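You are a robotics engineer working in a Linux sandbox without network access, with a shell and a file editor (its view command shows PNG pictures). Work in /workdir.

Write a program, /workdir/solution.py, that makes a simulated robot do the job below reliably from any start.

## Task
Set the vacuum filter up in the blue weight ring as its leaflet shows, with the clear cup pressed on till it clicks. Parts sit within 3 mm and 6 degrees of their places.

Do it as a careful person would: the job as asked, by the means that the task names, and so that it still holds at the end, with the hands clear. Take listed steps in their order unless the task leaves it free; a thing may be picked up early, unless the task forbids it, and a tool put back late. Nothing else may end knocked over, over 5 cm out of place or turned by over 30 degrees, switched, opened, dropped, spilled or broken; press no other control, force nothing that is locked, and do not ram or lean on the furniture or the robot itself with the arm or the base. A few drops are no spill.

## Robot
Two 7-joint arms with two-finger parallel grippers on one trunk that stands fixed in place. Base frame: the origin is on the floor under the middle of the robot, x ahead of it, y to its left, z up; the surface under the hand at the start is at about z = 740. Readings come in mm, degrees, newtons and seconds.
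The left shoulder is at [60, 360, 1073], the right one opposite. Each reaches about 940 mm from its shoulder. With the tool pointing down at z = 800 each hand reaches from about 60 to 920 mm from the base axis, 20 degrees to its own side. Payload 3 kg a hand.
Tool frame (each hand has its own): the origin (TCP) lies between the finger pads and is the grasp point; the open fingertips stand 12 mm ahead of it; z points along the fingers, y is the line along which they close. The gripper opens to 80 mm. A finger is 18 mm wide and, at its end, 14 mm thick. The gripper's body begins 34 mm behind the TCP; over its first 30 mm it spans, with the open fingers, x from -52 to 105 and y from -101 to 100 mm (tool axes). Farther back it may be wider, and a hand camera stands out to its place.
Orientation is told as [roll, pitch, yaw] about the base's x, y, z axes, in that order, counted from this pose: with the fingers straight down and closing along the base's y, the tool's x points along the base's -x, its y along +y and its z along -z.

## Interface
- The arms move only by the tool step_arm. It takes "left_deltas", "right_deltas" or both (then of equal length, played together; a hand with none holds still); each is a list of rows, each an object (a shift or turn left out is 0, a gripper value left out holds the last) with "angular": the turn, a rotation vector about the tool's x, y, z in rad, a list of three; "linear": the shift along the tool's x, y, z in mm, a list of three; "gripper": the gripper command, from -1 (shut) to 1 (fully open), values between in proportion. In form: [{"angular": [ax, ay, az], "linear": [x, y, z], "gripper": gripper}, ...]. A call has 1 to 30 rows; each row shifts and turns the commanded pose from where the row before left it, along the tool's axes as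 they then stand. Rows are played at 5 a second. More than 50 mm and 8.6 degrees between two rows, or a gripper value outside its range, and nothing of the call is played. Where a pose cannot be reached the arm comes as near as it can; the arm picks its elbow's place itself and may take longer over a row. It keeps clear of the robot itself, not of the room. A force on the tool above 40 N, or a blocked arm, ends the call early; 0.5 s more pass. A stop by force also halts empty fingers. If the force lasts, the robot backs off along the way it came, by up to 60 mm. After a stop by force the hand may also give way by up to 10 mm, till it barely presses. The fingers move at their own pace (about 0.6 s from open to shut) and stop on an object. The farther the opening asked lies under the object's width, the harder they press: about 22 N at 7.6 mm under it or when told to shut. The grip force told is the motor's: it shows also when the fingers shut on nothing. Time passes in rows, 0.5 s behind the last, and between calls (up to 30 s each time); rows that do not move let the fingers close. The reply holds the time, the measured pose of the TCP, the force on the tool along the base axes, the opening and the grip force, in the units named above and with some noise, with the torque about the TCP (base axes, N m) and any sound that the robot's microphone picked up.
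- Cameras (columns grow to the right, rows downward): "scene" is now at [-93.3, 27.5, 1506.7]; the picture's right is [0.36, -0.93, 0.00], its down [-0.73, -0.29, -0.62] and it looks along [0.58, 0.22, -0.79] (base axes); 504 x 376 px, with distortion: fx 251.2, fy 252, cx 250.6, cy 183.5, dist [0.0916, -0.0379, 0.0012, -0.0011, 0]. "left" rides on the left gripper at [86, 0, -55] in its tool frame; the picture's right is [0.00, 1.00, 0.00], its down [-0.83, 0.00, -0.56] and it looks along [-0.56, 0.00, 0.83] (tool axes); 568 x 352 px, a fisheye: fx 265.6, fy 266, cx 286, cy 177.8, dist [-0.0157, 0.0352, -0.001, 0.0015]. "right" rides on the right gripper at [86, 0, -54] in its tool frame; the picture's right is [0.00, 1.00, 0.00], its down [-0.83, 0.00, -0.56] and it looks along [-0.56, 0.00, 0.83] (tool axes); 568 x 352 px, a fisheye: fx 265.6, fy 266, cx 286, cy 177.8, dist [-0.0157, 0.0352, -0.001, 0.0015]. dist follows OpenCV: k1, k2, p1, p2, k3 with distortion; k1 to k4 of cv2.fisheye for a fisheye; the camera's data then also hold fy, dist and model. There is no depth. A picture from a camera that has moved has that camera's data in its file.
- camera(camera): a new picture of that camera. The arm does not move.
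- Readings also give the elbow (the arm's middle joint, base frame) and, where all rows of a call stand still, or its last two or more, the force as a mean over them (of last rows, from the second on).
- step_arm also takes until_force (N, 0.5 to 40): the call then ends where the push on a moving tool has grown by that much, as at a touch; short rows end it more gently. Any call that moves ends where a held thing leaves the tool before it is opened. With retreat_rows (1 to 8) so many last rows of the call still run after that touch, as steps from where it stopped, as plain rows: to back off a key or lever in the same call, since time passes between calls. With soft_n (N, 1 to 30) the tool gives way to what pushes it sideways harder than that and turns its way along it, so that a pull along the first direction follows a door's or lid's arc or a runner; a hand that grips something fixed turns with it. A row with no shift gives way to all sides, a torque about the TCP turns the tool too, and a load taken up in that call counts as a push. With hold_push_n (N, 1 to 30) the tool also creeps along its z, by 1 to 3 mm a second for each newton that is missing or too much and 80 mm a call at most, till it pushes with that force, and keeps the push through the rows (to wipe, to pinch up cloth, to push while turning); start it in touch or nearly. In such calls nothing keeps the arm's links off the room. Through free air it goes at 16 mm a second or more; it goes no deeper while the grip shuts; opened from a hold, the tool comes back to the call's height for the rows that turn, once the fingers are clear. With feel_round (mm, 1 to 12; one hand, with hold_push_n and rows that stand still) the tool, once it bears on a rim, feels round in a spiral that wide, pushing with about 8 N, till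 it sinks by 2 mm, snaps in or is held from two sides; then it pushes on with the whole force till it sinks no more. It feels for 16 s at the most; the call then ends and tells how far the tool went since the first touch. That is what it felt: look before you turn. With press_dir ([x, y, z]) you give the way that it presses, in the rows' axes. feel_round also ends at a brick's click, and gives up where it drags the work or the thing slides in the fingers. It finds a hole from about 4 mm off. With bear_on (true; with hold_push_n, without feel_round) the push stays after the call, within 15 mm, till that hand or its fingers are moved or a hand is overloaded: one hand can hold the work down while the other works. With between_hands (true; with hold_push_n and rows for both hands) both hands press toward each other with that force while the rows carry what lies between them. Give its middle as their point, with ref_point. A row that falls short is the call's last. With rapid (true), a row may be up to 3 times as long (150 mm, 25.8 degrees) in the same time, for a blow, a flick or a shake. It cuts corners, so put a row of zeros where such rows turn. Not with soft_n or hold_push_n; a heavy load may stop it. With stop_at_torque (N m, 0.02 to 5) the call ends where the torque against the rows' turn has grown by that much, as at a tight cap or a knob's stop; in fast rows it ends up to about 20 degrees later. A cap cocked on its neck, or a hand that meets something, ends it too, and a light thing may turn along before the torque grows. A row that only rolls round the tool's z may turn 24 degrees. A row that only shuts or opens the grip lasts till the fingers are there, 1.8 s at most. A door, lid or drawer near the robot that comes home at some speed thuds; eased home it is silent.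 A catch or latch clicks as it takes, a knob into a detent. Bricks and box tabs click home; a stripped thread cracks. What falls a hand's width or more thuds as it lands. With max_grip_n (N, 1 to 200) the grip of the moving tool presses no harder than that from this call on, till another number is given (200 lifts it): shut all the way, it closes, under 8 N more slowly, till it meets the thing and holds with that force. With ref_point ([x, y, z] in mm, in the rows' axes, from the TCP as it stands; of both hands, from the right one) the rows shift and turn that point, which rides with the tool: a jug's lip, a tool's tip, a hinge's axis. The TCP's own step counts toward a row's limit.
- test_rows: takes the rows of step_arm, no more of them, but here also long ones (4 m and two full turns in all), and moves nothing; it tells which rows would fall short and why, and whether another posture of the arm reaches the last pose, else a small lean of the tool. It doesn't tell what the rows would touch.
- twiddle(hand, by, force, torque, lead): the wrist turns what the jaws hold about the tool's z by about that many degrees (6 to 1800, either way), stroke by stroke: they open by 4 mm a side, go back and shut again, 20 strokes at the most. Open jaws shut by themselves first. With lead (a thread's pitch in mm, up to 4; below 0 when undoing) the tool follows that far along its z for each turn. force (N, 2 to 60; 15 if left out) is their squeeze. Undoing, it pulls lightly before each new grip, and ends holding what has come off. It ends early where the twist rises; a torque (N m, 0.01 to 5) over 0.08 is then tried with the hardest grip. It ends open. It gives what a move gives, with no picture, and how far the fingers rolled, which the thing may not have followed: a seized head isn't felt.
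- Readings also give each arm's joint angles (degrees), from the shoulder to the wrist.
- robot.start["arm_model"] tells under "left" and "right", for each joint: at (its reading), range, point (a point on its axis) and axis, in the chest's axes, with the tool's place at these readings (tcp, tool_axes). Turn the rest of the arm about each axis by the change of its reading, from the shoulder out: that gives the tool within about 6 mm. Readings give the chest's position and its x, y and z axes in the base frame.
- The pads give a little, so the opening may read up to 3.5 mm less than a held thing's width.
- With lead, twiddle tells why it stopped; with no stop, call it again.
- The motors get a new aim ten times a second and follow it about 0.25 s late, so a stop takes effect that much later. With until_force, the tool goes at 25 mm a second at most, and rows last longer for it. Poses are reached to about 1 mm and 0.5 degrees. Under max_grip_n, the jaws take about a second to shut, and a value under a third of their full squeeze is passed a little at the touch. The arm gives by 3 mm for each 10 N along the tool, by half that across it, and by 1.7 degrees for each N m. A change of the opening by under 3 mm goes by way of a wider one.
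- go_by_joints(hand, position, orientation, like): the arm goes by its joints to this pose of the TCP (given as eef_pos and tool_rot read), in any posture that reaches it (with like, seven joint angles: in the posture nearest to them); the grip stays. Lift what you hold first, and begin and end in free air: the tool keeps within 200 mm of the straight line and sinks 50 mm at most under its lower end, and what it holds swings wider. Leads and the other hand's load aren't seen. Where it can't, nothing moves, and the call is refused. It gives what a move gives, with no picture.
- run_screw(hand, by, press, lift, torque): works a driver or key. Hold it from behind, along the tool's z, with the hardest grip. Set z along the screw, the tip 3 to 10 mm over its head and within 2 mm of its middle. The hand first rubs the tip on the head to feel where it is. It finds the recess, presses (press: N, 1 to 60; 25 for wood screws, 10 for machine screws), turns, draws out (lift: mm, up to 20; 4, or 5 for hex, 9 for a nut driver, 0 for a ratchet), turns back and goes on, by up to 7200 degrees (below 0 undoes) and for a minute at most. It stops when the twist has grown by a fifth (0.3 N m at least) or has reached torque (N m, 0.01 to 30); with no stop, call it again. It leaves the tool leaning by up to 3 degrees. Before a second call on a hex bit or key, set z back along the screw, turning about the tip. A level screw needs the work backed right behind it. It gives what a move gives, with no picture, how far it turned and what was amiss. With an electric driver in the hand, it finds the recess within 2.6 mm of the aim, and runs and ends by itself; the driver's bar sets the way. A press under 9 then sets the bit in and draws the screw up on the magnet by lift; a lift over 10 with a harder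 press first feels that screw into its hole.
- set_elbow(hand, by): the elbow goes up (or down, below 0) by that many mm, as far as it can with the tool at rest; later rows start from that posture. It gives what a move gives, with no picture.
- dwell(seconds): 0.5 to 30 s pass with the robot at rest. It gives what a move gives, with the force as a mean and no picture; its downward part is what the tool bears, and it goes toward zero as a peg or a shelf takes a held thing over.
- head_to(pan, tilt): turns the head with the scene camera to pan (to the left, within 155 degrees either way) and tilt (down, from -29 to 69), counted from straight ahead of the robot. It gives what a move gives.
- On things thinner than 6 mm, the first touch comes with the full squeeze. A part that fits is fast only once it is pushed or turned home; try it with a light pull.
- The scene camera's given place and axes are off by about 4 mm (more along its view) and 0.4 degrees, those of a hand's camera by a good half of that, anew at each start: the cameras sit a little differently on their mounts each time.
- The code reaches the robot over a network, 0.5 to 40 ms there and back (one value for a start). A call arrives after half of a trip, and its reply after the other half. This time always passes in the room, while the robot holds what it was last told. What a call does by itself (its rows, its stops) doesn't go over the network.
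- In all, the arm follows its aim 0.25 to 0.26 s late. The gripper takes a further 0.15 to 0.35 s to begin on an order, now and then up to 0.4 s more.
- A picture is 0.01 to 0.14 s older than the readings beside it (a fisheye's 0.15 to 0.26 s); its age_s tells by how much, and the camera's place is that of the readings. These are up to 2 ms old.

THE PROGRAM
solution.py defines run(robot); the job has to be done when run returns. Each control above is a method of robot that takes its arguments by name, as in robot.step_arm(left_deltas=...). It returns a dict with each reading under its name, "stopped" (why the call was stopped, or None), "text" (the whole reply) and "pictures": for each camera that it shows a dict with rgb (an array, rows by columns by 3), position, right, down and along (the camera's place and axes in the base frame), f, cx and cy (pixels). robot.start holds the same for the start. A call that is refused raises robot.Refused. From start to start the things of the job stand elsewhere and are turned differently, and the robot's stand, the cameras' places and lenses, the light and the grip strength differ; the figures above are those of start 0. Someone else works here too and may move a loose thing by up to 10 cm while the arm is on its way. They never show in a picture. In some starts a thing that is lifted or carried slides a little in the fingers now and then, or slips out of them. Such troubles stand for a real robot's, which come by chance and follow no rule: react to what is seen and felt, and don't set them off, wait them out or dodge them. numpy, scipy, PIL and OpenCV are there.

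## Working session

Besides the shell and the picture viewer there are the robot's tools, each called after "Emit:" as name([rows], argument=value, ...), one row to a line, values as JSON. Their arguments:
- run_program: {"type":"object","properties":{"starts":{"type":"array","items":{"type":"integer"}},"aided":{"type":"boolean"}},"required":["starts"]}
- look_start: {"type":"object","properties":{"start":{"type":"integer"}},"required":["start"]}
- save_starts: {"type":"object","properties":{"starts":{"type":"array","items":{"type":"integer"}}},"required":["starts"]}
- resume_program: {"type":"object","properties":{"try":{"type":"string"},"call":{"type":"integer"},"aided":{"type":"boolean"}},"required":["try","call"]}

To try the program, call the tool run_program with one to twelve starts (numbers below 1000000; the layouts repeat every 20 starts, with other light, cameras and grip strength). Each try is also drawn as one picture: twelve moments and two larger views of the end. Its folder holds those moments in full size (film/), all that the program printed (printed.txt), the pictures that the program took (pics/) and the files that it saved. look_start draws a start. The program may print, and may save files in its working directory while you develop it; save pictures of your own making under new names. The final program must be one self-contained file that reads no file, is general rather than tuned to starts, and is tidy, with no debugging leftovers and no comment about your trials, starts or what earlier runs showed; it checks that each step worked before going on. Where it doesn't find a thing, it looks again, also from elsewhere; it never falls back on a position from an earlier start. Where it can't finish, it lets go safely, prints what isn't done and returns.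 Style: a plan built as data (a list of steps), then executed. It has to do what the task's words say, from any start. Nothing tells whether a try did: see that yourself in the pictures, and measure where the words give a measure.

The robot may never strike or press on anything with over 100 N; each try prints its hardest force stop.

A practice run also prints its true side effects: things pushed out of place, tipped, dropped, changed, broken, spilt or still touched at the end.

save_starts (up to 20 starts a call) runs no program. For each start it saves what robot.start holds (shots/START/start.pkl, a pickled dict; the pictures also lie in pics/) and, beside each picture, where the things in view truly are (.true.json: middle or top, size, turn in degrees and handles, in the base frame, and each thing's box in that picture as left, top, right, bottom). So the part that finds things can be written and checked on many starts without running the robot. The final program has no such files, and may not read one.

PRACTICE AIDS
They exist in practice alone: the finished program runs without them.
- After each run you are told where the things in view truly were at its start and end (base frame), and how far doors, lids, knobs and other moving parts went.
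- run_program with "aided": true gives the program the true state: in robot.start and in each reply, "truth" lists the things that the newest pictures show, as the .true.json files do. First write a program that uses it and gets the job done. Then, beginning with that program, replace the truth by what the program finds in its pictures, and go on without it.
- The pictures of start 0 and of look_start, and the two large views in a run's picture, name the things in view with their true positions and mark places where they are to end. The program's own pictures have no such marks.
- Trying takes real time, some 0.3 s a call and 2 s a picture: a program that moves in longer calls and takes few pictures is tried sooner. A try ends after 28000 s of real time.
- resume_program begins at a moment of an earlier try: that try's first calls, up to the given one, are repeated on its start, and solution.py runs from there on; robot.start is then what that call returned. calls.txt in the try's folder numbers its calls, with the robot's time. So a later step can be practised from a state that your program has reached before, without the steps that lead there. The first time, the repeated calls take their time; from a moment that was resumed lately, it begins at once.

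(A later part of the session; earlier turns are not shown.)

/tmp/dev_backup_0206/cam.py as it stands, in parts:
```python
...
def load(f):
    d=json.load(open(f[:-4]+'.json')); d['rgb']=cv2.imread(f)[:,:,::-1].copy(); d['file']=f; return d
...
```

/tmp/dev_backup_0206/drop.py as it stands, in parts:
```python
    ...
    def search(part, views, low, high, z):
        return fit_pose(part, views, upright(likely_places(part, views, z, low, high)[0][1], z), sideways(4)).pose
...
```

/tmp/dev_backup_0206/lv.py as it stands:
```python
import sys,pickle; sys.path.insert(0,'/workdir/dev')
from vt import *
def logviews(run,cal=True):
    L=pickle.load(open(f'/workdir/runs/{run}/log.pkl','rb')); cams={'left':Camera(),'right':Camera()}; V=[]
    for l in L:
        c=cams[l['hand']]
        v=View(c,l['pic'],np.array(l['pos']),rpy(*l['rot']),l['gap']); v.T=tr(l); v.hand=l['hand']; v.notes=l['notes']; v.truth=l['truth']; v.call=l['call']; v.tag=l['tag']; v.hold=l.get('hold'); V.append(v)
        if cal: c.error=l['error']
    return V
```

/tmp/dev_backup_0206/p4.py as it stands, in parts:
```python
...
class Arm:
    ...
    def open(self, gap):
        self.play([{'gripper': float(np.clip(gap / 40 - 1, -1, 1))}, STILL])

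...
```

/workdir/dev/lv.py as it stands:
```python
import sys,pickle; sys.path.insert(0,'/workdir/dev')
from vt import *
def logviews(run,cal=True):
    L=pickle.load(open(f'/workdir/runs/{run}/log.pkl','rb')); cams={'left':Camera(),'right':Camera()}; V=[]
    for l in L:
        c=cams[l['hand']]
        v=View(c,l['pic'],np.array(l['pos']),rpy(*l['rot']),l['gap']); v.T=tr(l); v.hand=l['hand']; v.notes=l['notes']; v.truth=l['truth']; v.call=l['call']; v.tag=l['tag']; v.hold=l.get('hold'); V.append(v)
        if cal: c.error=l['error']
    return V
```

Emit:
run_program(starts=[104,108,105,110], aided=true)

```text
start 104: the program ran to its end; ended at 1212 s after 709 calls; force stops 0; side effects: none; picture: runs/032_start104/film.png
truly, at the start (base frame, mm): flask weight ring middle [316.0, 46.0, 753.0], turned -24.0 degrees; side-arm flask middle [486.0, 38.0, 792.0], turned 51.0 degrees; rubber bung middle [286.0, -118.0, 751.0], turned -86.0 degrees; funnel base middle [585.0, -111.0, 776.0], turned -84.0 degrees; sieve plate middle [508.0, -119.0, 792.0], turned -84.0 degrees; filter disc middle [433.0, -127.0, 793.0], turned -84.0 degrees; funnel lid middle [360.0, 211.0, 753.0], turned 94.0 degrees; funnel cup middle [619.0, 93.0, 774.0], turned 44.0 degrees; shipping label middle [515.0, -400.0, 815.0], turned -90.0 degrees; funnel stand middle [508.0, -119.0, 765.0], turned -84.0 degrees; tails jar middle [420.0, -275.0, 761.0], turned -90.0 degrees; label feeder middle [541.0, -400.0, 777.0], turned -90.0 degrees; main jar middle [390.0, -355.0, 761.0], turned -90.0 degrees; pump vane middle [522.0, 330.0, 771.0], turned -90.0 degrees; slotted rotor middle [574.0, 330.0, 782.0], turned -90.0 degrees; pump vane middle [475.0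, 330.0, 771.0], turned -90.0 degrees
truly, at the end (base frame, mm): flask weight ring middle [316.0, 46.0, 753.0], turned -24.0 degrees; side-arm flask middle [318.0, 48.0, 800.0], turned 61.0 degrees; rubber bung middle [316.0, 45.0, 849.0], turned -65.0 degrees; funnel base middle [316.0, 45.0, 861.0], turned -77.0 degrees; sieve plate middle [316.0, 45.0, 886.0], turned -80.0 degrees; filter disc middle [353.0, 10.0, 769.0], turned -61.0 degrees; funnel lid middle [360.0, 211.0, 753.0], turned 94.0 degrees; funnel cup middle [619.0, 93.0, 774.0], turned 44.0 degrees; shipping label middle [515.0, -400.0, 815.0], turned -90.0 degrees; exhaust cap middle [330.0, 460.0, 755.0], turned -90.0 degrees; heads jar middle [390.0, -435.0, 761.0], turned -90.0 degrees; brass thumb nut middle [395.0, 505.0, 748.0], turned -90.0 degrees; drive coupling middle [395.0, 440.0, 750.0], turned -90.0 degrees; pump block middle [490.0, 520.0, 775.0], turned -90.0 degrees; brown carton left wall middle [415.0, -595.0, 748.0], turned to 2.0 degrees (shut 90.0, open 0.0); brown carton left bottom flap middle [328.0, -595.0, 748.0], turned to 0.0 degrees (shut 90.0, open 0.0)
truly, parts that move: brown carton left wall turns from 90 (shut) to 0 (open) degrees: 2 at the start, 2 to 2 on the way, 2 at the end; brown carton left bottom flap turns from 90 (shut) to 0 (open) degrees: 0 at the start, 0 to 0 on the way, 0 at the end
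Setback: the right hand has lost what it held
Setback: the right hand has lost what it held
Setback: the filter disc is no longer where it was
Setback: the filter disc is not to be found
Setback: the filter disc is not to be found
Setback: no hand gets at the filter disc
Setback: no hand gets at the filter disc
Setback: no hand gets at the filter disc
Not in place: filter disc, cup, lid

start 108: the program ran to its end; ended at 802 s after 517 calls; force stops 0; side effects: none; picture: runs/032_start108/film.png
truly, at the start (base frame, mm): flask weight ring middle [489.0, -50.0, 753.0], turned 165.0 degrees; side-arm flask middle [662.0, 4.0, 792.0], turned -168.0 degrees; rubber bung middle [731.0, -183.0, 751.0], turned -4.0 degrees; funnel base middle [661.0, -252.0, 776.0], turned -103.0 degrees; sieve plate middle [585.0, -234.0, 792.0], turned -103.0 degrees; filter disc middle [512.0, -216.0, 793.0], turned -103.0 degrees; funnel lid middle [512.0, 112.0, 753.0], turned -44.0 degrees; funnel cup middle [613.0, 139.0, 774.0], turned 76.0 degrees; tails jar middle [570.0, -325.0, 761.0], turned -90.0 degrees; funnel stand middle [585.0, -234.0, 765.0], turned -103.0 degrees; main jar middle [540.0, -405.0, 761.0], turned -90.0 degrees; shipping label middle [665.0, -450.0, 815.0], turned -90.0 degrees; cold pack middle [455.0, -440.0, 751.0], turned -90.0 degrees; pump vane middle [625.0, 280.0, 771.0], turned -90.0 degrees; exhaust poppet middle [576.0, 280.0, 757.0], turned -90.0 degrees; pump vane middle [672.0, 280.0, 771.0], turned -90.0 degrees
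truly, at the end (base frame, mm): flask weight ring middle [489.0, -50.0, 753.0], turned 165.0 degrees; side-arm flask middle [487.0, -50.0, 800.0], turned -178.0 degrees; rubber bung middle [489.0, -49.0, 849.0], turned 48.0 degrees; funnel base middle [489.0, -49.0, 861.0], turned -94.0 degrees; filter disc middle [490.0, -49.0, 891.0], turned -146.0 degrees; funnel lid middle [489.0, -50.0, 956.0], turned -64.0 degrees; funnel cup middle [489.0, -49.0, 916.0], turned 26.0 degrees; cold pack middle [455.0, -440.0, 751.0], turned -90.0 degrees; inlet strainer middle [480.0, 490.0, 752.0], turned -90.0 degrees; exhaust cap middle [480.0, 410.0, 755.0], turned -90.0 degrees; heads jar middle [540.0, -485.0, 761.0], turned -90.0 degrees; main jar middle [540.0, -405.0, 761.0], turned -90.0 degrees; brass thumb nut middle [545.0, 515.0, 748.0], turned -90.0 degrees; brown carton left bottom flap middle [478.0, -645.0, 748.0], turned to 0.0 degrees (shut 90.0, open 0.0); brass thumb nut middle [545.0, 455.0, 748.0], turned -90.0 degrees; drive coupling middle [545.0, 390.0, 750.0], turned -90.0 degrees
truly, parts that move: brown carton left bottom flap turns from 90 (shut) to 0 (open) degrees: 0 at the start, 0 to 0 on the way, 0 at the end; brown carton front bottom flap turns from 90 (shut) to 0 (open) degrees: 0 at the start, 0 to 0 on the way, 0 at the end; brown carton left wall turns from 90 (shut) to 0 (open) degrees: 2 at the start, 2 to 2 on the way, 2 at the end
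Setback: the right hand has lost what it held
Setback: the left hand has lost what it held
Setback: the filter disc does not sit right
The vacuum filter is set up.

start 105: the program ran to its end; ended at 1531 s after 886 calls; force stops 0; side effects: none; picture: runs/032_start105/film.png
truly, at the start (base frame, mm): flask weight ring middle [434.0, -120.0, 753.0], turned 11.0 degrees; side-arm flask middle [576.0, -68.0, 792.0], turned 144.0 degrees; rubber bung middle [287.0, -148.0, 751.0], turned 5.0 degrees; funnel base middle [592.0, -287.0, 776.0], turned -99.0 degrees; sieve plate middle [515.0, -275.0, 792.0], turned -99.0 degrees; filter disc middle [441.0, -263.0, 793.0], turned -99.0 degrees; funnel lid middle [311.0, 207.0, 753.0], turned -125.0 degrees; funnel cup middle [393.0, 68.0, 774.0], turned -92.0 degrees; funnel stand middle [515.0, -275.0, 765.0], turned -99.0 degrees; shipping label middle [515.0, -500.0, 815.0], turned -90.0 degrees; slotted rotor middle [574.0, 230.0, 782.0], turned -90.0 degrees; tails jar middle [420.0, -375.0, 761.0], turned -90.0 degrees; pump vane middle [522.0, 230.0, 771.0], turned -90.0 degrees; pump vane middle [475.0, 230.0, 771.0], turned -90.0 degrees; label feeder middle [541.0, -500.0, 777.0], turned -90.0 degrees; vacuum filter leaflet middle [758.0, -46.0, 873.0], turned -89.0 degrees
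truly, at the end (base frame, mm): flask weight ring middle [434.0, -120.0, 753.0], turned 11.0 degrees; side-arm flask middle [434.0, -116.0, 800.0], turned 84.0 degrees; rubber bung middle [434.0, -119.0, 849.0], turned -16.0 degrees; funnel base middle [434.0, -119.0, 861.0], turned -79.0 degrees; sieve plate middle [576.0, -224.0, 742.0], turned 63.0 degrees; filter disc middle [441.0, -263.0, 793.0], turned -99.0 degrees; funnel lid middle [311.0, 207.0, 753.0], turned -125.0 degrees; funnel cup middle [393.0, 68.0, 774.0], turned -92.0 degrees; shipping label middle [515.0, -500.0, 815.0], turned -90.0 degrees; heads jar middle [390.0, -535.0, 761.0], turned -90.0 degrees; main jar middle [390.0, -455.0, 761.0], turned -90.0 degrees; cold pack middle [305.0, -490.0, 751.0], turned -90.0 degrees; label feeder middle [541.0, -500.0, 777.0], turned -90.0 degrees; tails jar middle [420.0, -375.0, 761.0], turned -90.0 degrees; pump block middle [490.0, 420.0, 775.0], turned -90.0 degrees; brown carton left wall middle [415.0, -695.0, 748.0], turned to 2.0 degrees (shut 90.0, open 0.0)
truly, parts that move: brown carton left wall turns from 90 (shut) to 0 (open) degrees: 2 at the start, 2 to 2 on the way, 2 at the end; brown carton left bottom flap turns from 90 (shut) to 0 (open) degrees: 0 at the start, 0 to 0 on the way, 0 at the end
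Setback: the right hand has lost what it held
Setback: the left arm does not get to [ 286. -148.  828.]
Setback: the right hand has lost what it held
Setback: the sieve is not to be found
Setback: the sieve is no longer where it was
Setback: the sieve is not to be found
Setback: the sieve is no longer where it was
Setback: the sieve is no longer where it was
Not in place: sieve, filter disc, cup, lid

start 110: the program ran to its end; ended at 578 s after 364 calls; force stops 0; side effects: none; picture: runs/032_start110/film.png
truly, at the start (base frame, mm): flask weight ring middle [570.0, -49.0, 753.0], turned 89.0 degrees; side-arm flask middle [476.0, 161.0, 792.0], turned -50.0 degrees; rubber bung middle [367.0, 144.0, 751.0], turned -139.0 degrees; funnel base middle [538.0, -215.0, 776.0], turned -105.0 degrees; sieve plate middle [462.0, -196.0, 792.0], turned -105.0 degrees; filter disc middle [390.0, -176.0, 793.0], turned -105.0 degrees; funnel lid middle [360.0, -37.0, 753.0], turned -128.0 degrees; funnel cup middle [320.0, 246.0, 774.0], turned -95.0 degrees; slotted rotor middle [574.0, 280.0, 782.0], turned -90.0 degrees; shipping label middle [515.0, -450.0, 815.0], turned -90.0 degrees; pump vane middle [522.0, 280.0, 771.0], turned -90.0 degrees; label feeder middle [541.0, -450.0, 777.0], turned -90.0 degrees; pump vane middle [475.0, 280.0, 771.0], turned -90.0 degrees; rotor stand middle [500.0, 280.0, 753.0], turned -90.0 degrees; tails jar middle [420.0, -325.0, 761.0], turned -90.0 degrees; rotary vane stage leaflet middle [779.0, 470.0, 873.0], turned -90.0 degrees
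truly, at the end (base frame, mm): flask weight ring middle [570.0, -49.0, 753.0], turned 89.0 degrees; side-arm flask middle [572.0, -51.0, 800.0], turned -60.0 degrees; rubber bung middle [571.0, -49.0, 849.0], turned -169.0 degrees; funnel base middle [571.0, -49.0, 861.0], turned -104.0 degrees; sieve plate middle [571.0, -49.0, 886.0], turned -82.0 degrees; filter disc middle [529.0, -89.0, 769.0], turned 6.0 degrees; funnel lid middle [360.0, -37.0, 753.0], turned -128.0 degrees; funnel cup middle [320.0, 246.0, 774.0], turned -95.0 degrees; shipping label middle [515.0, -450.0, 815.0], turned -90.0 degrees; heads jar middle [390.0, -485.0, 761.0], turned -90.0 degrees; brass thumb nut middle [395.0, 515.0, 748.0], turned -90.0 degrees; inlet strainer middle [330.0, 490.0, 752.0], turned -90.0 degrees; main jar middle [390.0, -405.0, 761.0], turned -90.0 degrees; brass thumb nut middle [395.0, 455.0, 748.0], turned -90.0 degrees; exhaust cap middle [330.0, 410.0, 755.0], turned -90.0 degrees; cold pack middle [305.0, -440.0, 751.0], turned -90.0 degrees
truly, parts that move: brown carton left wall turns from 90 (shut) to 0 (open) degrees: 2 at the start, 2 to 2 on the way, 2 at the end; brown carton left bottom flap turns from 90 (shut) to 0 (open) degrees: 0 at the start, 0 to 0 on the way, 0 at the end
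Setback: the left hand has lost what it held
Setback: the left hand has lost what it held
Setback: no hand gets at the filter disc
Setback: no hand gets at the filter disc
Setback: no hand gets at the filter disc
Not in place: filter disc, cup, lid
```

```bash
cd /workdir; for f in runs/*/notes.txt; do grep -B3 'stopped in row.*held thing' $f | grep -E 'look|stopped in row|grasp' | tail -2 | cut -c1-175 | sed "s#^#$(basename $(dirname $f)) #"; done | head -40; echo; sed -n '1,/INJECT/p' runs/032_start105/notes.txt | grep -vE ' (free|slid|target) ' | cut -c1-200 | head -30
```

```text
015_start51  172 v31  setback  sieve       the left arm was stopped: stopped in row 13 (left hand): the held thing left the tool; the commanded pose is now the measured one
015_start51 <run_path>.Setback: the left arm was stopped: stopped in row 13 (left hand): the held thing left the tool; the commanded pose is now the measured one
015_start54   74 v16  setback  flask       the left arm was stopped: stopped in row 1 (left hand): the held thing left the tool; the commanded pose is now the measured one
015_start54 <run_path>.Setback: the left arm was stopped: stopped in row 1 (left hand): the held thing left the tool; the commanded pose is now the measured one
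025_start63   70 v15  look     flask       sup 0.69/383 foot [425. 103. 740.] tilt 0.0 err [0.2 0.2 0.1] ttilt 0
025_start63    [call 81 t 128] [] stopped in row 8 (right hand): the held thing left the tool; the comma [382.6, 500.2, 1077.7] [528.8, -20.7, 885.9]
026_start54  128 v25  look     flask       sup 0.56/468 foot [508.1 -50.1 774.4] tilt 101.0 err [ 0.2  1.7 -1.5] ttilt 100
026_start54    [call 138 t 252] [] stopped in row 1 (right hand): the held thing left the tool; the comma [382.9, 498.7, 1078.4] [539.2, 42.9, 895.0]
028_start55  464 v81  look     bung        sup 0.84/115 foot [501.7 251.9 763. ] tilt 180.0 err [-0.3 -0.1  0.5] ttilt 180
028_start55    [call 486 t 1028] ['heard: thud'] stopped in row 13 (left hand): the held thing left the tool; the comma [382.7, 500.2, 1082.2] [380.5, -499.2, 1081.1]
030_start117  234 v35  look     cup         sup 0.85/412 foot [368.7 -55.7 740. ] tilt 0.0 err [-0.3  0.3  0.2] ttilt 0
030_start117    [call 245 t 360] [] stopped in row 7 (right hand): the held thing left the tool; the comma [375.1, 502.7, 1082.7] [367.2, -55.5, 936.1]
032_start105   69 v15  look     flask       sup 0.66/381 foot [578.7 -69.7 740. ] tilt 0.0 err [ 0.7 -0.3  0.1] ttilt 0
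032_start105    [call 77 t 122] [] stopped in row 8 (right hand): the held thing left the tool; the comma [380.2, 499.6, 1079.4] [434.2, -119.5, 884.7]
032_start108  106 v19  look     bung        sup 0.97/131 foot [ 731.4 -183.6  740. ] tilt 0.0 err [ 0.4 -0.6  0.5] ttilt 0
032_start108    [call 118 t 170] ['heard: thud'] stopped in row 10 (right hand): the held thing left the tool; the comm [380.8, 504.2, 1081.9] [542.6, -65.6, 899.8]

  42 v9   cal      weight ring sup 0.92/766 foot [ 433.7 -119.7  740. ] tilt 0.0 err [-0.3  0.3 -0.4] ttilt 0 [-0.  -1.1 -2.2 -0.1  0.1  0.1]
  58 v13  cal      weight ring sup 0.93/763 foot [ 433.6 -119.5  740. ] tilt 0.0 err [-0.4  0.5 -0.4] ttilt 0 [-0.6  1.5 -4.1  0.   0.1  0. ]
  62 v13  grasp    flask       direct_holds right cost 3.5 [ 0.  0. 30.] lean 0 29.5
  66 v14  look     flask       sup 0.65/313 foot [578.3 -69.9 740. ] tilt 0.0 err [ 0.2 -0.4  0.1] ttilt 0
  69 v15  look     flask       sup 0.66/381 foot [578.7 -69.7 740. ] tilt 0.0 err [ 0.7 -0.3  0.1] ttilt 0
   [call 77 t 122] [] stopped in row 8 (right hand): the held thing left the tool; the comma [380.2, 499.6, 1079.4] [434.2, -119.5, 884.7]
  77 v15  setback              the right hand has lost what it held
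  92 v17  ring     weight ring sup 0.93/511 foot [ 433.7 -119.7  740. ] tilt 0.0 err [-0.3  0.3 -0.4] ttilt 0
 105 v20  identify flask       sup 0.20/570 foot [447.4 -76.3 774.4] tilt 101.0 err [-112.4 -121.2    1.5] ttilt 100 at [ 433.6 -119.5] share 0.00
 131 v26  identify flask       sup 0.45/1111 foot [522.9 -48.6 774.4] tilt 101.0 err [ 0.9 -0.2  1.5] ttilt 100 at [527.2 -39.5] share 0.87
 135 v26  grasp    flask       righting_holds left cost 68.7 [   0.  -21. -122.] lean 80 65.5
 140 v27  look     flask       sup 0.45/331 foot [522.5 -47.1 774.4] tilt 101.0 err [1.4 0.8 1.5] ttilt 100
 143 v28  look     flask       sup 0.45/350 foot [522.  -48.2 774.4] tilt 101.0 err [ 0.5 -0.1  1.5] ttilt 100
 151 v28  aside    flask       [263.7 -30.  768.2] tilt 30 [  0.  50. 180.] 27.61353467418562
 183 v34  identify flask       sup 0.51/933 foot [265.2 -28.  740. ] tilt 0.0 err [-0.7 -0.7  0.1] ttilt 0 at [267.1 -26.2] share 0.80
 184 v34  grasp    flask       direct_holds left cost 3.5 [  0.  -0. -60.] lean 0 29.5
 188 v35  look     flask       sup 0.64/314 foot [265.2 -27.6 740. ] tilt 0.0 err [-0.7 -0.3  0.1] ttilt 0
 191 v36  look     flask       sup 0.69/374 foot [265.6 -28.5 740. ] tilt 0.0 err [-0.3 -1.3  0.1] ttilt 0
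 197 v36  unreach              left [ 434.  -119.5  846.9] [ -0.2   0.2 -59.7] left hand would fall short: row 3, 4, 5 (row 3: joint 1 at its end (1 is at the shoulder); short by 28.0 mm and 0.0 degre
 198 v36  unreach              left [ 434.  -119.6  846.9] [ -0.2   0.2 -79.7] left hand would fall short: row 3, 4, 5 (row 3: joint 1 at its end (1 is at the shoulder); short by 28.0 mm and 3.0 degre
 199 v36  unreach              left [ 433.9 -119.3  846.9] [ -0.2   0.2 -29.7] left hand would fall short: row 3, 4, 5 (row 3: joint 1 at its end (1 is at the shoulder); short by 26.0 mm and 4.0 degre
 200 v36  unreach              left [ 433.9 -119.7  846.9] [ -0.2   0.2 -99.7] left hand would fall short: row 3, 4, 5 (row 3: joint 1 at its end (1 is at the shoulder); short by 24.0 mm and 5.0 degre
 201 v36  unreach              left [ 433.8 -119.2  846.9] [-0.2  0.2 -9.7] left hand would fall short: row 3, 4, 5 (row 3: joint 1 at its end (1 is at the shoulder); short by 20.0 mm and 5.0 degrees;
 202 v36  unreach              left [ 433.8 -119.8  846.9] [  -0.2    0.2 -119.7] left hand would fall short: row 3, 4, 5 (row 3: joint 1 at its end (1 is at the shoulder); short by 24.0 mm and 7.0 de
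 203 v36  unreach              left [ 433.7 -119.1  846.9] [-0.2  0.2 10.3] left hand would fall short: row 4, 5, 6 (row 4: joint 1 at its end (1 is at the shoulder); short by 21.0 mm and 7.0 degrees;
 204 v36  unreach              left [ 433.6 -119.1  846.9] [-0.2  0.2 30.3] left hand would fall short: row 5, 6, 7 (row 5: joint 1, 7 at its end (1 is at the shoulder); short by 20.0 mm and 10.0 degr
 205 v36  unreach              left [ 433.6 -119.9  846.9] [  -0.2    0.2 -149.7] left hand would fall short: row 4, 5, 6 (row 4: joint 1 at its end (1 is at the shoulder); short by 24.0 mm and 11.0 d
 206 v36  unreach              left [ 433.5 -119.9  846.9] [  -0.2    0.2 -169.7] left hand would fall short: row 5, 6, 7 (row 5: joint 1 at its end (1 is at the shoulder); short by 23.0 mm and 14.0 d
 207 v36  unreach              left [ 433.4 -119.2  846.9] [-0.2  0.2 60.3] left hand would fall short: row 5, 6, 7, 8, 9 (row 5: joint 1, 7 at its end (1 is at the shoulder); short by 14.0 mm and 8.0
 208 v36  unreach              left [ 433.3 -119.3  846.9] [-0.2  0.2 80.3] left hand would fall short: row 5, 6, 7, 8, 9 (row 5: joint 1, 7 at its end (1 is at the shoulder); short by 31.0 mm and 22.
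```

```bash
cd /workdir; sed -n '1,/INJECT/p' runs/032_start105/notes.txt | grep -vE ' (free|slid|target|unreach) ' | cut -c1-170 | tail -n +19 | head -22; sed -n '/INJECT/,$p' runs/032_start105/notes.txt | grep -vE ' (free|slid|target|unreach|ring|placed) ' | awk '!/identify/ || $NF>0.2' | cut -c1-170 | head -24; grep -c unreach runs/03*/notes.txt | grep -v ':0'
```

```text
 209 v36  aside    flask       [535.2  30.1 839. ] tilt 0 [  0.   0. -40.] 5.870055005665486
 245 v42  identify flask       sup 0.48/895 foot [535.5  28.9 740. ] tilt 0.0 err [-0.2 -0.6  0.1] ttilt 0 at [535.4  28.7] share 0.89
 249 v42  grasp    flask       direct_holds right cost 3.5 [-0. -0. 40.] lean 0 29.5
 253 v43  look     flask       sup 0.72/314 foot [535.3  29.3 740. ] tilt 0.0 err [-0.4 -0.2  0.1] ttilt 0
 256 v44  look     flask       sup 0.74/381 foot [535.8  29.5 740. ] tilt 0.0 err [0.  0.  0.1] ttilt 0
 277 v45  down     flask       off [-0.2  0.8  0.2] True clicks 0 force [0.0, 0.5, 0.1]
 281 v46  placed   flask       sup 0.80/149 foot [ 434.5 -118.2  747.4] tilt 0.7 err [ 0.3 -0.2 -0.5] ttilt 0 true [ 433.7 -118.5  800. ] off [ 0.1  0.7 -0.6]
 285 v46  grasp    bung        direct_holds left cost 3.7 [ -0.   0. -30.] lean 0 35.5
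 290 v46  setback              the left arm does not get to [ 286. -148.  828.]
 302 v48  ring     weight ring sup 0.90/373 foot [ 433.5 -119.3  740. ] tilt 0.0 err [-0.5  0.7 -0.4] ttilt 0
 302 v48  placed   flask       sup 0.77/272 foot [ 432.7 -119.3  748.3] tilt 0.3 err [-0.8 -0.6  0.4] ttilt 0 true [ 433.7 -118.5  800. ] off [-1.1  0.2  0.3]
 328 v54  identify bung        sup 0.93/309 foot [ 286.8 -148.5  740. ] tilt 0.0 err [-0.2 -0.5  0.5] ttilt 0 at [ 288.7 -147.8] share 0.99
 329 v54  grasp    bung        direct_holds left cost 3.9 [  0.  -0. -10.] lean 0 35.5
 334 v55  look     bung        sup 0.97/122 foot [ 286.9 -148.6  740. ] tilt 0.0 err [-0.1 -0.6  0.5] ttilt 0
 338 v56  look     bung        sup 0.98/132 foot [ 287.1 -148.7  740. ] tilt 0.0 err [ 0.1 -0.7  0.5] ttilt 0
 354 v57  down     bung        off [ 0.1 -0.3  4.9] True clicks 0 force [-0.8, 0.3, -0.5]
 360 v59  placed   bung        sup 0.97/132 foot [ 433.3 -119.5  838.3] tilt 1.3 err [-0.5  0.4  0.7] ttilt 0 true [ 434. -120.  849.] off [ 0.1 -0.2  0.2]
 364 v59  grasp    funnel base direct_holds right cost 3.5 [0. 0. 0.] lean 0 58.5
 369 v60  look     funnel base sup 0.88/326 foot [ 591.6 -287.5  746. ] tilt 0.0 err [-0.4 -0.5 -0.2] ttilt 0
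 372 v61  look     funnel base sup 0.81/371 foot [ 591.9 -287.4  746. ] tilt 0.0 err [-0.1 -0.4 -0.2] ttilt 0
 393 v62  down     funnel base off [-0.   0.5  0.1] True clicks 0 force [0.0, 0.7, 1.1]
 397 v63  placed   funnel base sup 0.84/346 foot [ 434.1 -119.1  830.7] tilt 0.3 err [ 0.   0.  -0.5] ttilt 0 true [ 434. -119.  861.] off [ 0.3  0.7 -0.3]
   INJECT drop sieve [480.2, -192.4, 925.2] ['heard: thud']
   [call 416 t 762] [] the held thing left the tool [379.5, 499.7, 1079.7] [480.2, -192.4, 925.2]
 416 v65  setback              the right hand has lost what it held
 460 v73  identify sieve       sup 0.69/334 foot [ 576.2 -223.8  740. ] tilt 0.0 err [ 0.2  0.2 -0.1] ttilt 180 at [ 575.6 -225.1] share 0.95
 513 v85  identify sieve       sup 0.15/403 foot [189.6 110.4 790. ] tilt 0.0 err [-386.4  334.4   49.9] ttilt 180 at [217.5 105. ] share 0.23
 525 v88  identify sieve       sup 0.22/278 foot [210.4 299.  740. ] tilt 0.0 err [-365.6  523.    -0.1] ttilt 180 at [217.5 297.5] share 0.34
 537 v91  identify sieve       sup 0.20/344 foot [203.8 142.7 790. ] tilt 0.0 err [-372.2  366.7   49.9] ttilt 180 at [200. 145.] share 0.23
 537 v91  setback              the sieve is not to be found
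 581 v99  identify sieve       sup 0.72/330 foot [ 576.2 -223.7  740. ] tilt 0.0 err [ 0.2  0.3 -0.1] ttilt 180 at [ 575.6 -222.6] share 0.97
 582 v99  grasp    sieve       direct_holds right cost 64.6 [ -0. -10.  80.] lean 10 43
 586 v100 look     sieve       sup 0.50/146 foot [ 576.4 -223.8  740. ] tilt 0.0 err [ 0.4  0.2 -0.1] ttilt 180
 586 v100 setback              the sieve is no longer where it was
 630 v108 identify sieve       sup 0.66/333 foot [ 576.4 -224.   740. ] tilt 0.0 err [ 0.4 -0.  -0.1] ttilt 180 at [ 576.2 -223.7] share 0.95
 687 v120 identify sieve       sup 0.40/316 foot [334.3 439.2 751.2] tilt 29.5 err [-240.9  662.8   10.8] ttilt 180 at [332.5 457.5] share 0.46
 702 v123 identify sieve       sup 0.46/243 foot [333.3 431.7 756.9] tilt 60.7 err [-241.5  656.8   15.9] ttilt 180 at [330. 420.] share 0.51
 768 v127 setback              the sieve is not to be found
 814 v135 identify sieve       sup 0.75/321 foot [ 576.5 -223.8  740. ] tilt 0.0 err [ 0.5  0.2 -0.1] ttilt 180 at [ 578.7 -223.7] share 0.97
 820 v135 grasp    sieve       direct_holds right cost 75.1 [ -0. -10.  80.] lean 10 43
 825 v136 look     sieve       sup 0.50/145 foot [ 576.2 -223.8  740. ] tilt 0.0 err [ 0.2  0.2 -0.1] ttilt 180
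 825 v136 setback              the sieve is no longer where it was
 867 v144 identify sieve       sup 0.74/318 foot [ 576.4 -223.8  740. ] tilt 0.0 err [ 0.4  0.2 -0.1] ttilt 180 at [ 576.5 -223.8] share 0.95
 873 v144 grasp    sieve       direct_holds right cost 80.3 [ -0.   0. 100.] lean 0 43
 878 v145 look     sieve       sup 0.56/144 foot [ 576.3 -223.5  740. ] tilt 0.0 err [ 0.3  0.5 -0.1] ttilt 180
 881 v146 look     sieve       sup 0.32/146 foot [ 576.3 -223.5  740. ] tilt 0.0 err [ 0.3  0.5 -0.1] ttilt 180
runs/031_start104/notes.txt:27
runs/031_start108/notes.txt:1
runs/032_start105/notes.txt:62
```

```bash
cd /workdir; python3 - <<'EOF'
import json,glob,numpy as np
np.set_printoptions(precision=1,suppress=True)
for s in range(0,20,3):
    T={}
    for f in glob.glob(f'shots/{s}/pics/*.true.json'):
        for q in json.load(open(f))['things']: T[q['name']]=q
    if 'funnel stand' not in T: continue
    st=T['funnel stand']; a=np.radians(st['yaw']); R=np.array([[np.cos(a),np.sin(a)],[-np.sin(a),np.cos(a)]])
    print(s,st['size'],st['foot_top_z'],[R@(np.array(T[n]['centre'][:2])-st['centre'][:2]) for n in('funnel base','sieve plate','filter disc') if n in T])
EOF
python3 - <<'EOF'
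import sys; sys.path.insert(0,'/workdir/dev')
from lv import *
V=logviews('032_start105')
cv2.imwrite('/workdir/out/a.png',np.vstack([np.hstack([V[i].rgb for i in r]) for r in ((71,72),(73,100))]).clip(0,255).astype(np.uint8)[...,::-1])
EOF
```

```text
0 [52.0, 210.0, 50.0] [740.0, 790.0] [array([ 0.6, 78. ]), array([0., 0.]), array([ -0.7, -75. ])]
3 [52.0, 210.0, 50.0] [740.0, 790.0] [array([ 0.2, 77.8]), array([0., 0.]), array([  0.4, -74.7])]
6 [52.0, 210.0, 50.0] [740.0, 790.0] [array([ 0.9, 77.5]), array([0., 0.]), array([ -1.1, -75.5])]
9 [52.0, 210.0, 50.0] [740.0, 790.0] [array([ 0.6, 77.4]), array([0., 0.]), array([ -0.5, -75.2])]
12 [52.0, 210.0, 50.0] [740.0, 790.0] [array([ 0.1, 78.1]), array([0., 0.]), array([  0.1, -75.1])]
15 [52.0, 210.0, 50.0] [740.0, 790.0] [array([ 0.6, 78. ]), array([0., 0.]), array([  0.3, -75. ])]
18 [52.0, 210.0, 50.0] [740.0, 790.0] [array([ 0.5, 78.2]), array([0., 0.]), array([ -0.2, -75.2])]
```

View /workdir/out/a.png

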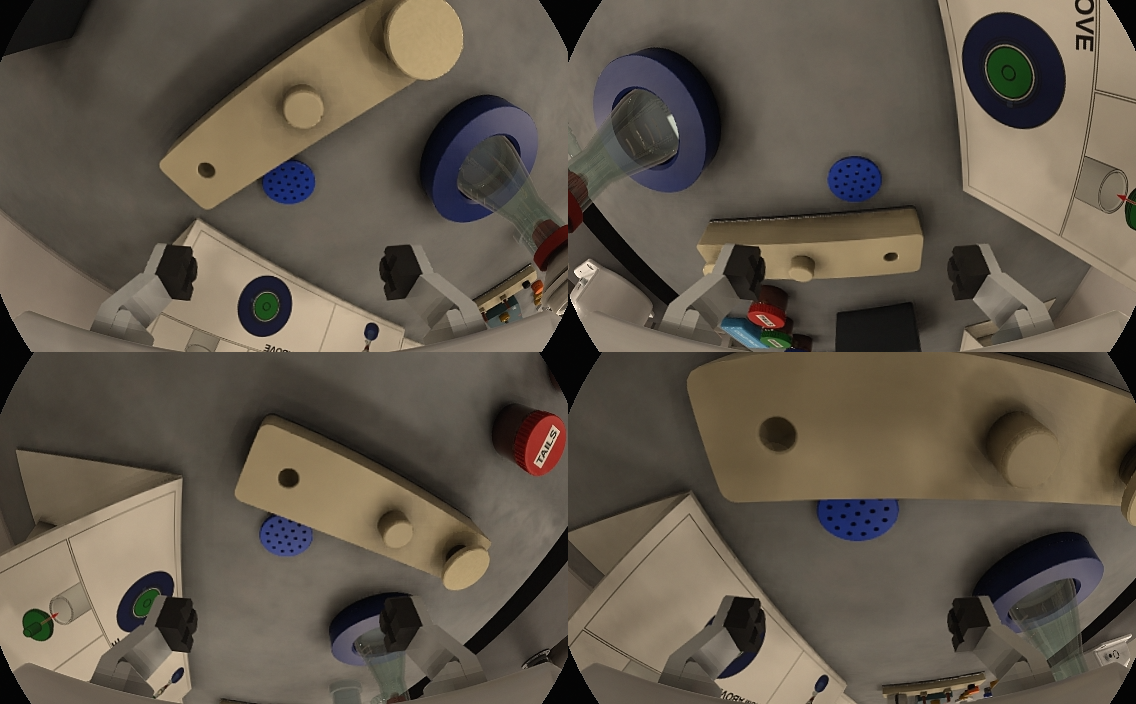

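```bash
cd /workdir; python3 - <<'EOF'
import pickle,glob,re,numpy as np
s=pickle.load(open('shots/3/start.pkl','rb'))
for side in('left','right'):
    m=s['arm_model'][side]
    J=m['joints'] if isinstance(m,dict) and 'joints' in m else m
    print(side,[j['range'] for j in J] if isinstance(J,list) else J)
B=[]
for f in glob.glob('runs/0[23]*/notes.txt'):
    for l in open(f):
        m=re.search(r'unreach +(left|right) \[([^\]]*)\].*?row \d+: ([^;(]*)',l)
        if m:
            p=np.array(m[2].split(),float); o=1 if m[1]=='left' else -1
            B.append((m[3].strip()[:22],round(-o*np.degrees(np.arctan2(p[1]-360*o,p[0]-60))/5)*5,f.split('/')[1]))
from collections import Counter
for k,v in sorted(Counter((a,b) for a,b,c in set(B)).items()): print(k,v,end='; ')
print()
print([ (f.split('/')[1],l.split('setback')[1].strip()) for f in glob.glob('runs/0[23]*/notes.txt') for l in open(f) if 'does not get' in l and 'setback' in l])
EOF
grep -m2 -A1 'unreach' runs/032_start105/notes.txt | head -2 | cut -c1-300; grep -n 'test_rows' runs/032_start105/calls.txt | head -2 | cut -c1-200
```

```text
left {'at': [10.96, -11.68, 7.12, 131.07, 1.65, 60.53, 17.14], 'range': [[-164.0, 164.0], [-99.0, 99.0], [-164.0, 164.0], [6.0, 174.0], [-164.0, 164.0], [-33.0, 179.0], [-209.0, 119.0]], 'point': [[60.0, 360.0, 0.0], [60.0, 360.0, 0.0], [-2.8, 372.2, 309.5], [73.9, 346.9, 326.0], [431.5, 234.2, 208.9], [431.5, 234.2, 208.9], [515.6, 208.3, 101.9]], 'axis': [[0.0, 0.0, -1.0], [0.1902, 0.9817, 0.0], [0.1988, -0.0385, -0.9793], [0.3078, 0.9511, 0.0251], [-0.832, 0.2563, 0.4919], [0.2944, 0.9557, 0.0], [0.0, 0.0, 1.0]], 'slides': [False, False, False, False, False, False, False], 'tcp': [515.6, 208.3, 1.9], 'tool_axes': [[-1.0, -0.0004, 0.0], [-0.0004, 1.0, 0.0], [0.0, 0.0, -1.0]]}
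right {'at': [3.68, -20.36, 4.42, 152.84, 2.08, 47.49, 6.39], 'range': [[-164.0, 164.0], [-99.0, 99.0], [-164.0, 164.0], [6.0, 174.0], [-164.0, 164.0], [-33.0, 179.0], [-209.0, 119.0]], 'point': [[60.0, -360.0, 0.0], [60.0, -360.0, 0.0], [-49.7, -367.0, 296.3], [26.8, -355.8, 324.9], [363.1, -315.0, 126.2], [363.1, -315.0, 126.2], [450.6, -305.1, 19.2]], 'axis': [[0.0, 0.0, 1.0], [-0.0641, 0.9979, 0.0], [-0.3473, -0.0223, 0.9375], [-0.136, 0.9904, -0.0268], [0.7326, 0.0823, -0.6757], [-0.1117, 0.9938, 0.0], [0.0, 0.0, -1.0]], 'slides': [False, False, False, False, False, False, False], 'tcp': [450.6, -305.1, -80.8], 'tool_axes': [[-1.0, -0.0004, 0.0], [-0.0004, 1.0, 0.0], [0.0, 0.0, -1.0]]}
('joint 1 at its end', 50) 3; ('joint 1 at its end', 55) 2; ('joint 1 at its end', 60) 2; ('joint 1 at its end', 65) 2; ('joint 1 at its end', 70) 1; ('joint 1, 2 at its end', -65) 1; ('joint 1, 2 at its end', -55) 1; ('joint 1, 7 at its end', -35) 1; ('joint 1, 7 at its end', -25) 1; ('joint 1, 7 at its end', -20) 1; ('joint 1, 7 at its end', -10) 1; ('joint 1, 7 at its end', 15) 1; ('joint 1, 7 at its end', 20) 1; ('joint 1, 7 at its end', 40) 1; ('joint 1, 7 at its end', 50) 1; ('joint 1, 7 at its end', 55) 2; ('joint 3, 7 at its end', 45) 1; ('the arm is stretched', 40) 1; ('the arm is stretched', 50) 1; ('the arm would meet the', 40) 1; ('the arm would meet the', 45) 1; ('the arm would meet the', 50) 1; ('the arm would meet the', 55) 1; ('the arm would meet the', 60) 1; ('the arm would meet the', 65) 1; ('the arm would meet the', 70) 2; ('the arm would meet the', 75) 3; ('the arm would meet the', 80) 2; ('the arm would meet the', 85) 1; 
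[('023_start60', 'the right arm does not get to [ 305.  335. 1080.]'), ('023_start60', 'the right arm does not get to [ 304.  337. 1080.]'), ('023_start60', 'the right arm does not get to [ 304.  337. 1080.]'), ('023_start60', 'the right arm does not get to [ 304.  337. 1080.]'), ('024_start60', 'the right arm does not get to [201.  -6. 865.]'), ('032_start105', 'the left arm does not get to [ 286. -148.  828.]'), ('028_start55', 'the left arm does not get to [483. 235. 798.]'), ('025_start67', 'the right arm does not get to [720. 228. 850.]'), ('025_start67', 'the right arm does not get to [ 707.  230. 1080.]'), ('025_start67', 'the right arm does not get to [ 707.  230. 1082.]'), ('025_start67', 'the right arm does not get to [ 707.  230. 1080.]'), ('025_start67', 'the right arm does not get to [ 707.  230. 1080.]')]
 197 v36  unreach              left [ 434.  -119.5  846.9] [ -0.2   0.2 -59.7] left hand would fall short: row 3, 4, 5 (row 3: joint 1 at its end (1 is at the shoulder); short by 28.0 mm and 0.0 degrees; another posture of the arm reaches the last p
 198 v36  unreach              left [ 434.  -119.6  846.9] [ -0.2   0.2 -79.7] left hand would fall short: row 3, 4, 5 (row 3: joint 1 at its end (1 is at the shoulder); short by 28.0 mm and 3.0 degrees; another posture of the arm reaches the last p
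5:5 4.4 s test_rows
17:17 18.8 s test_rows
```

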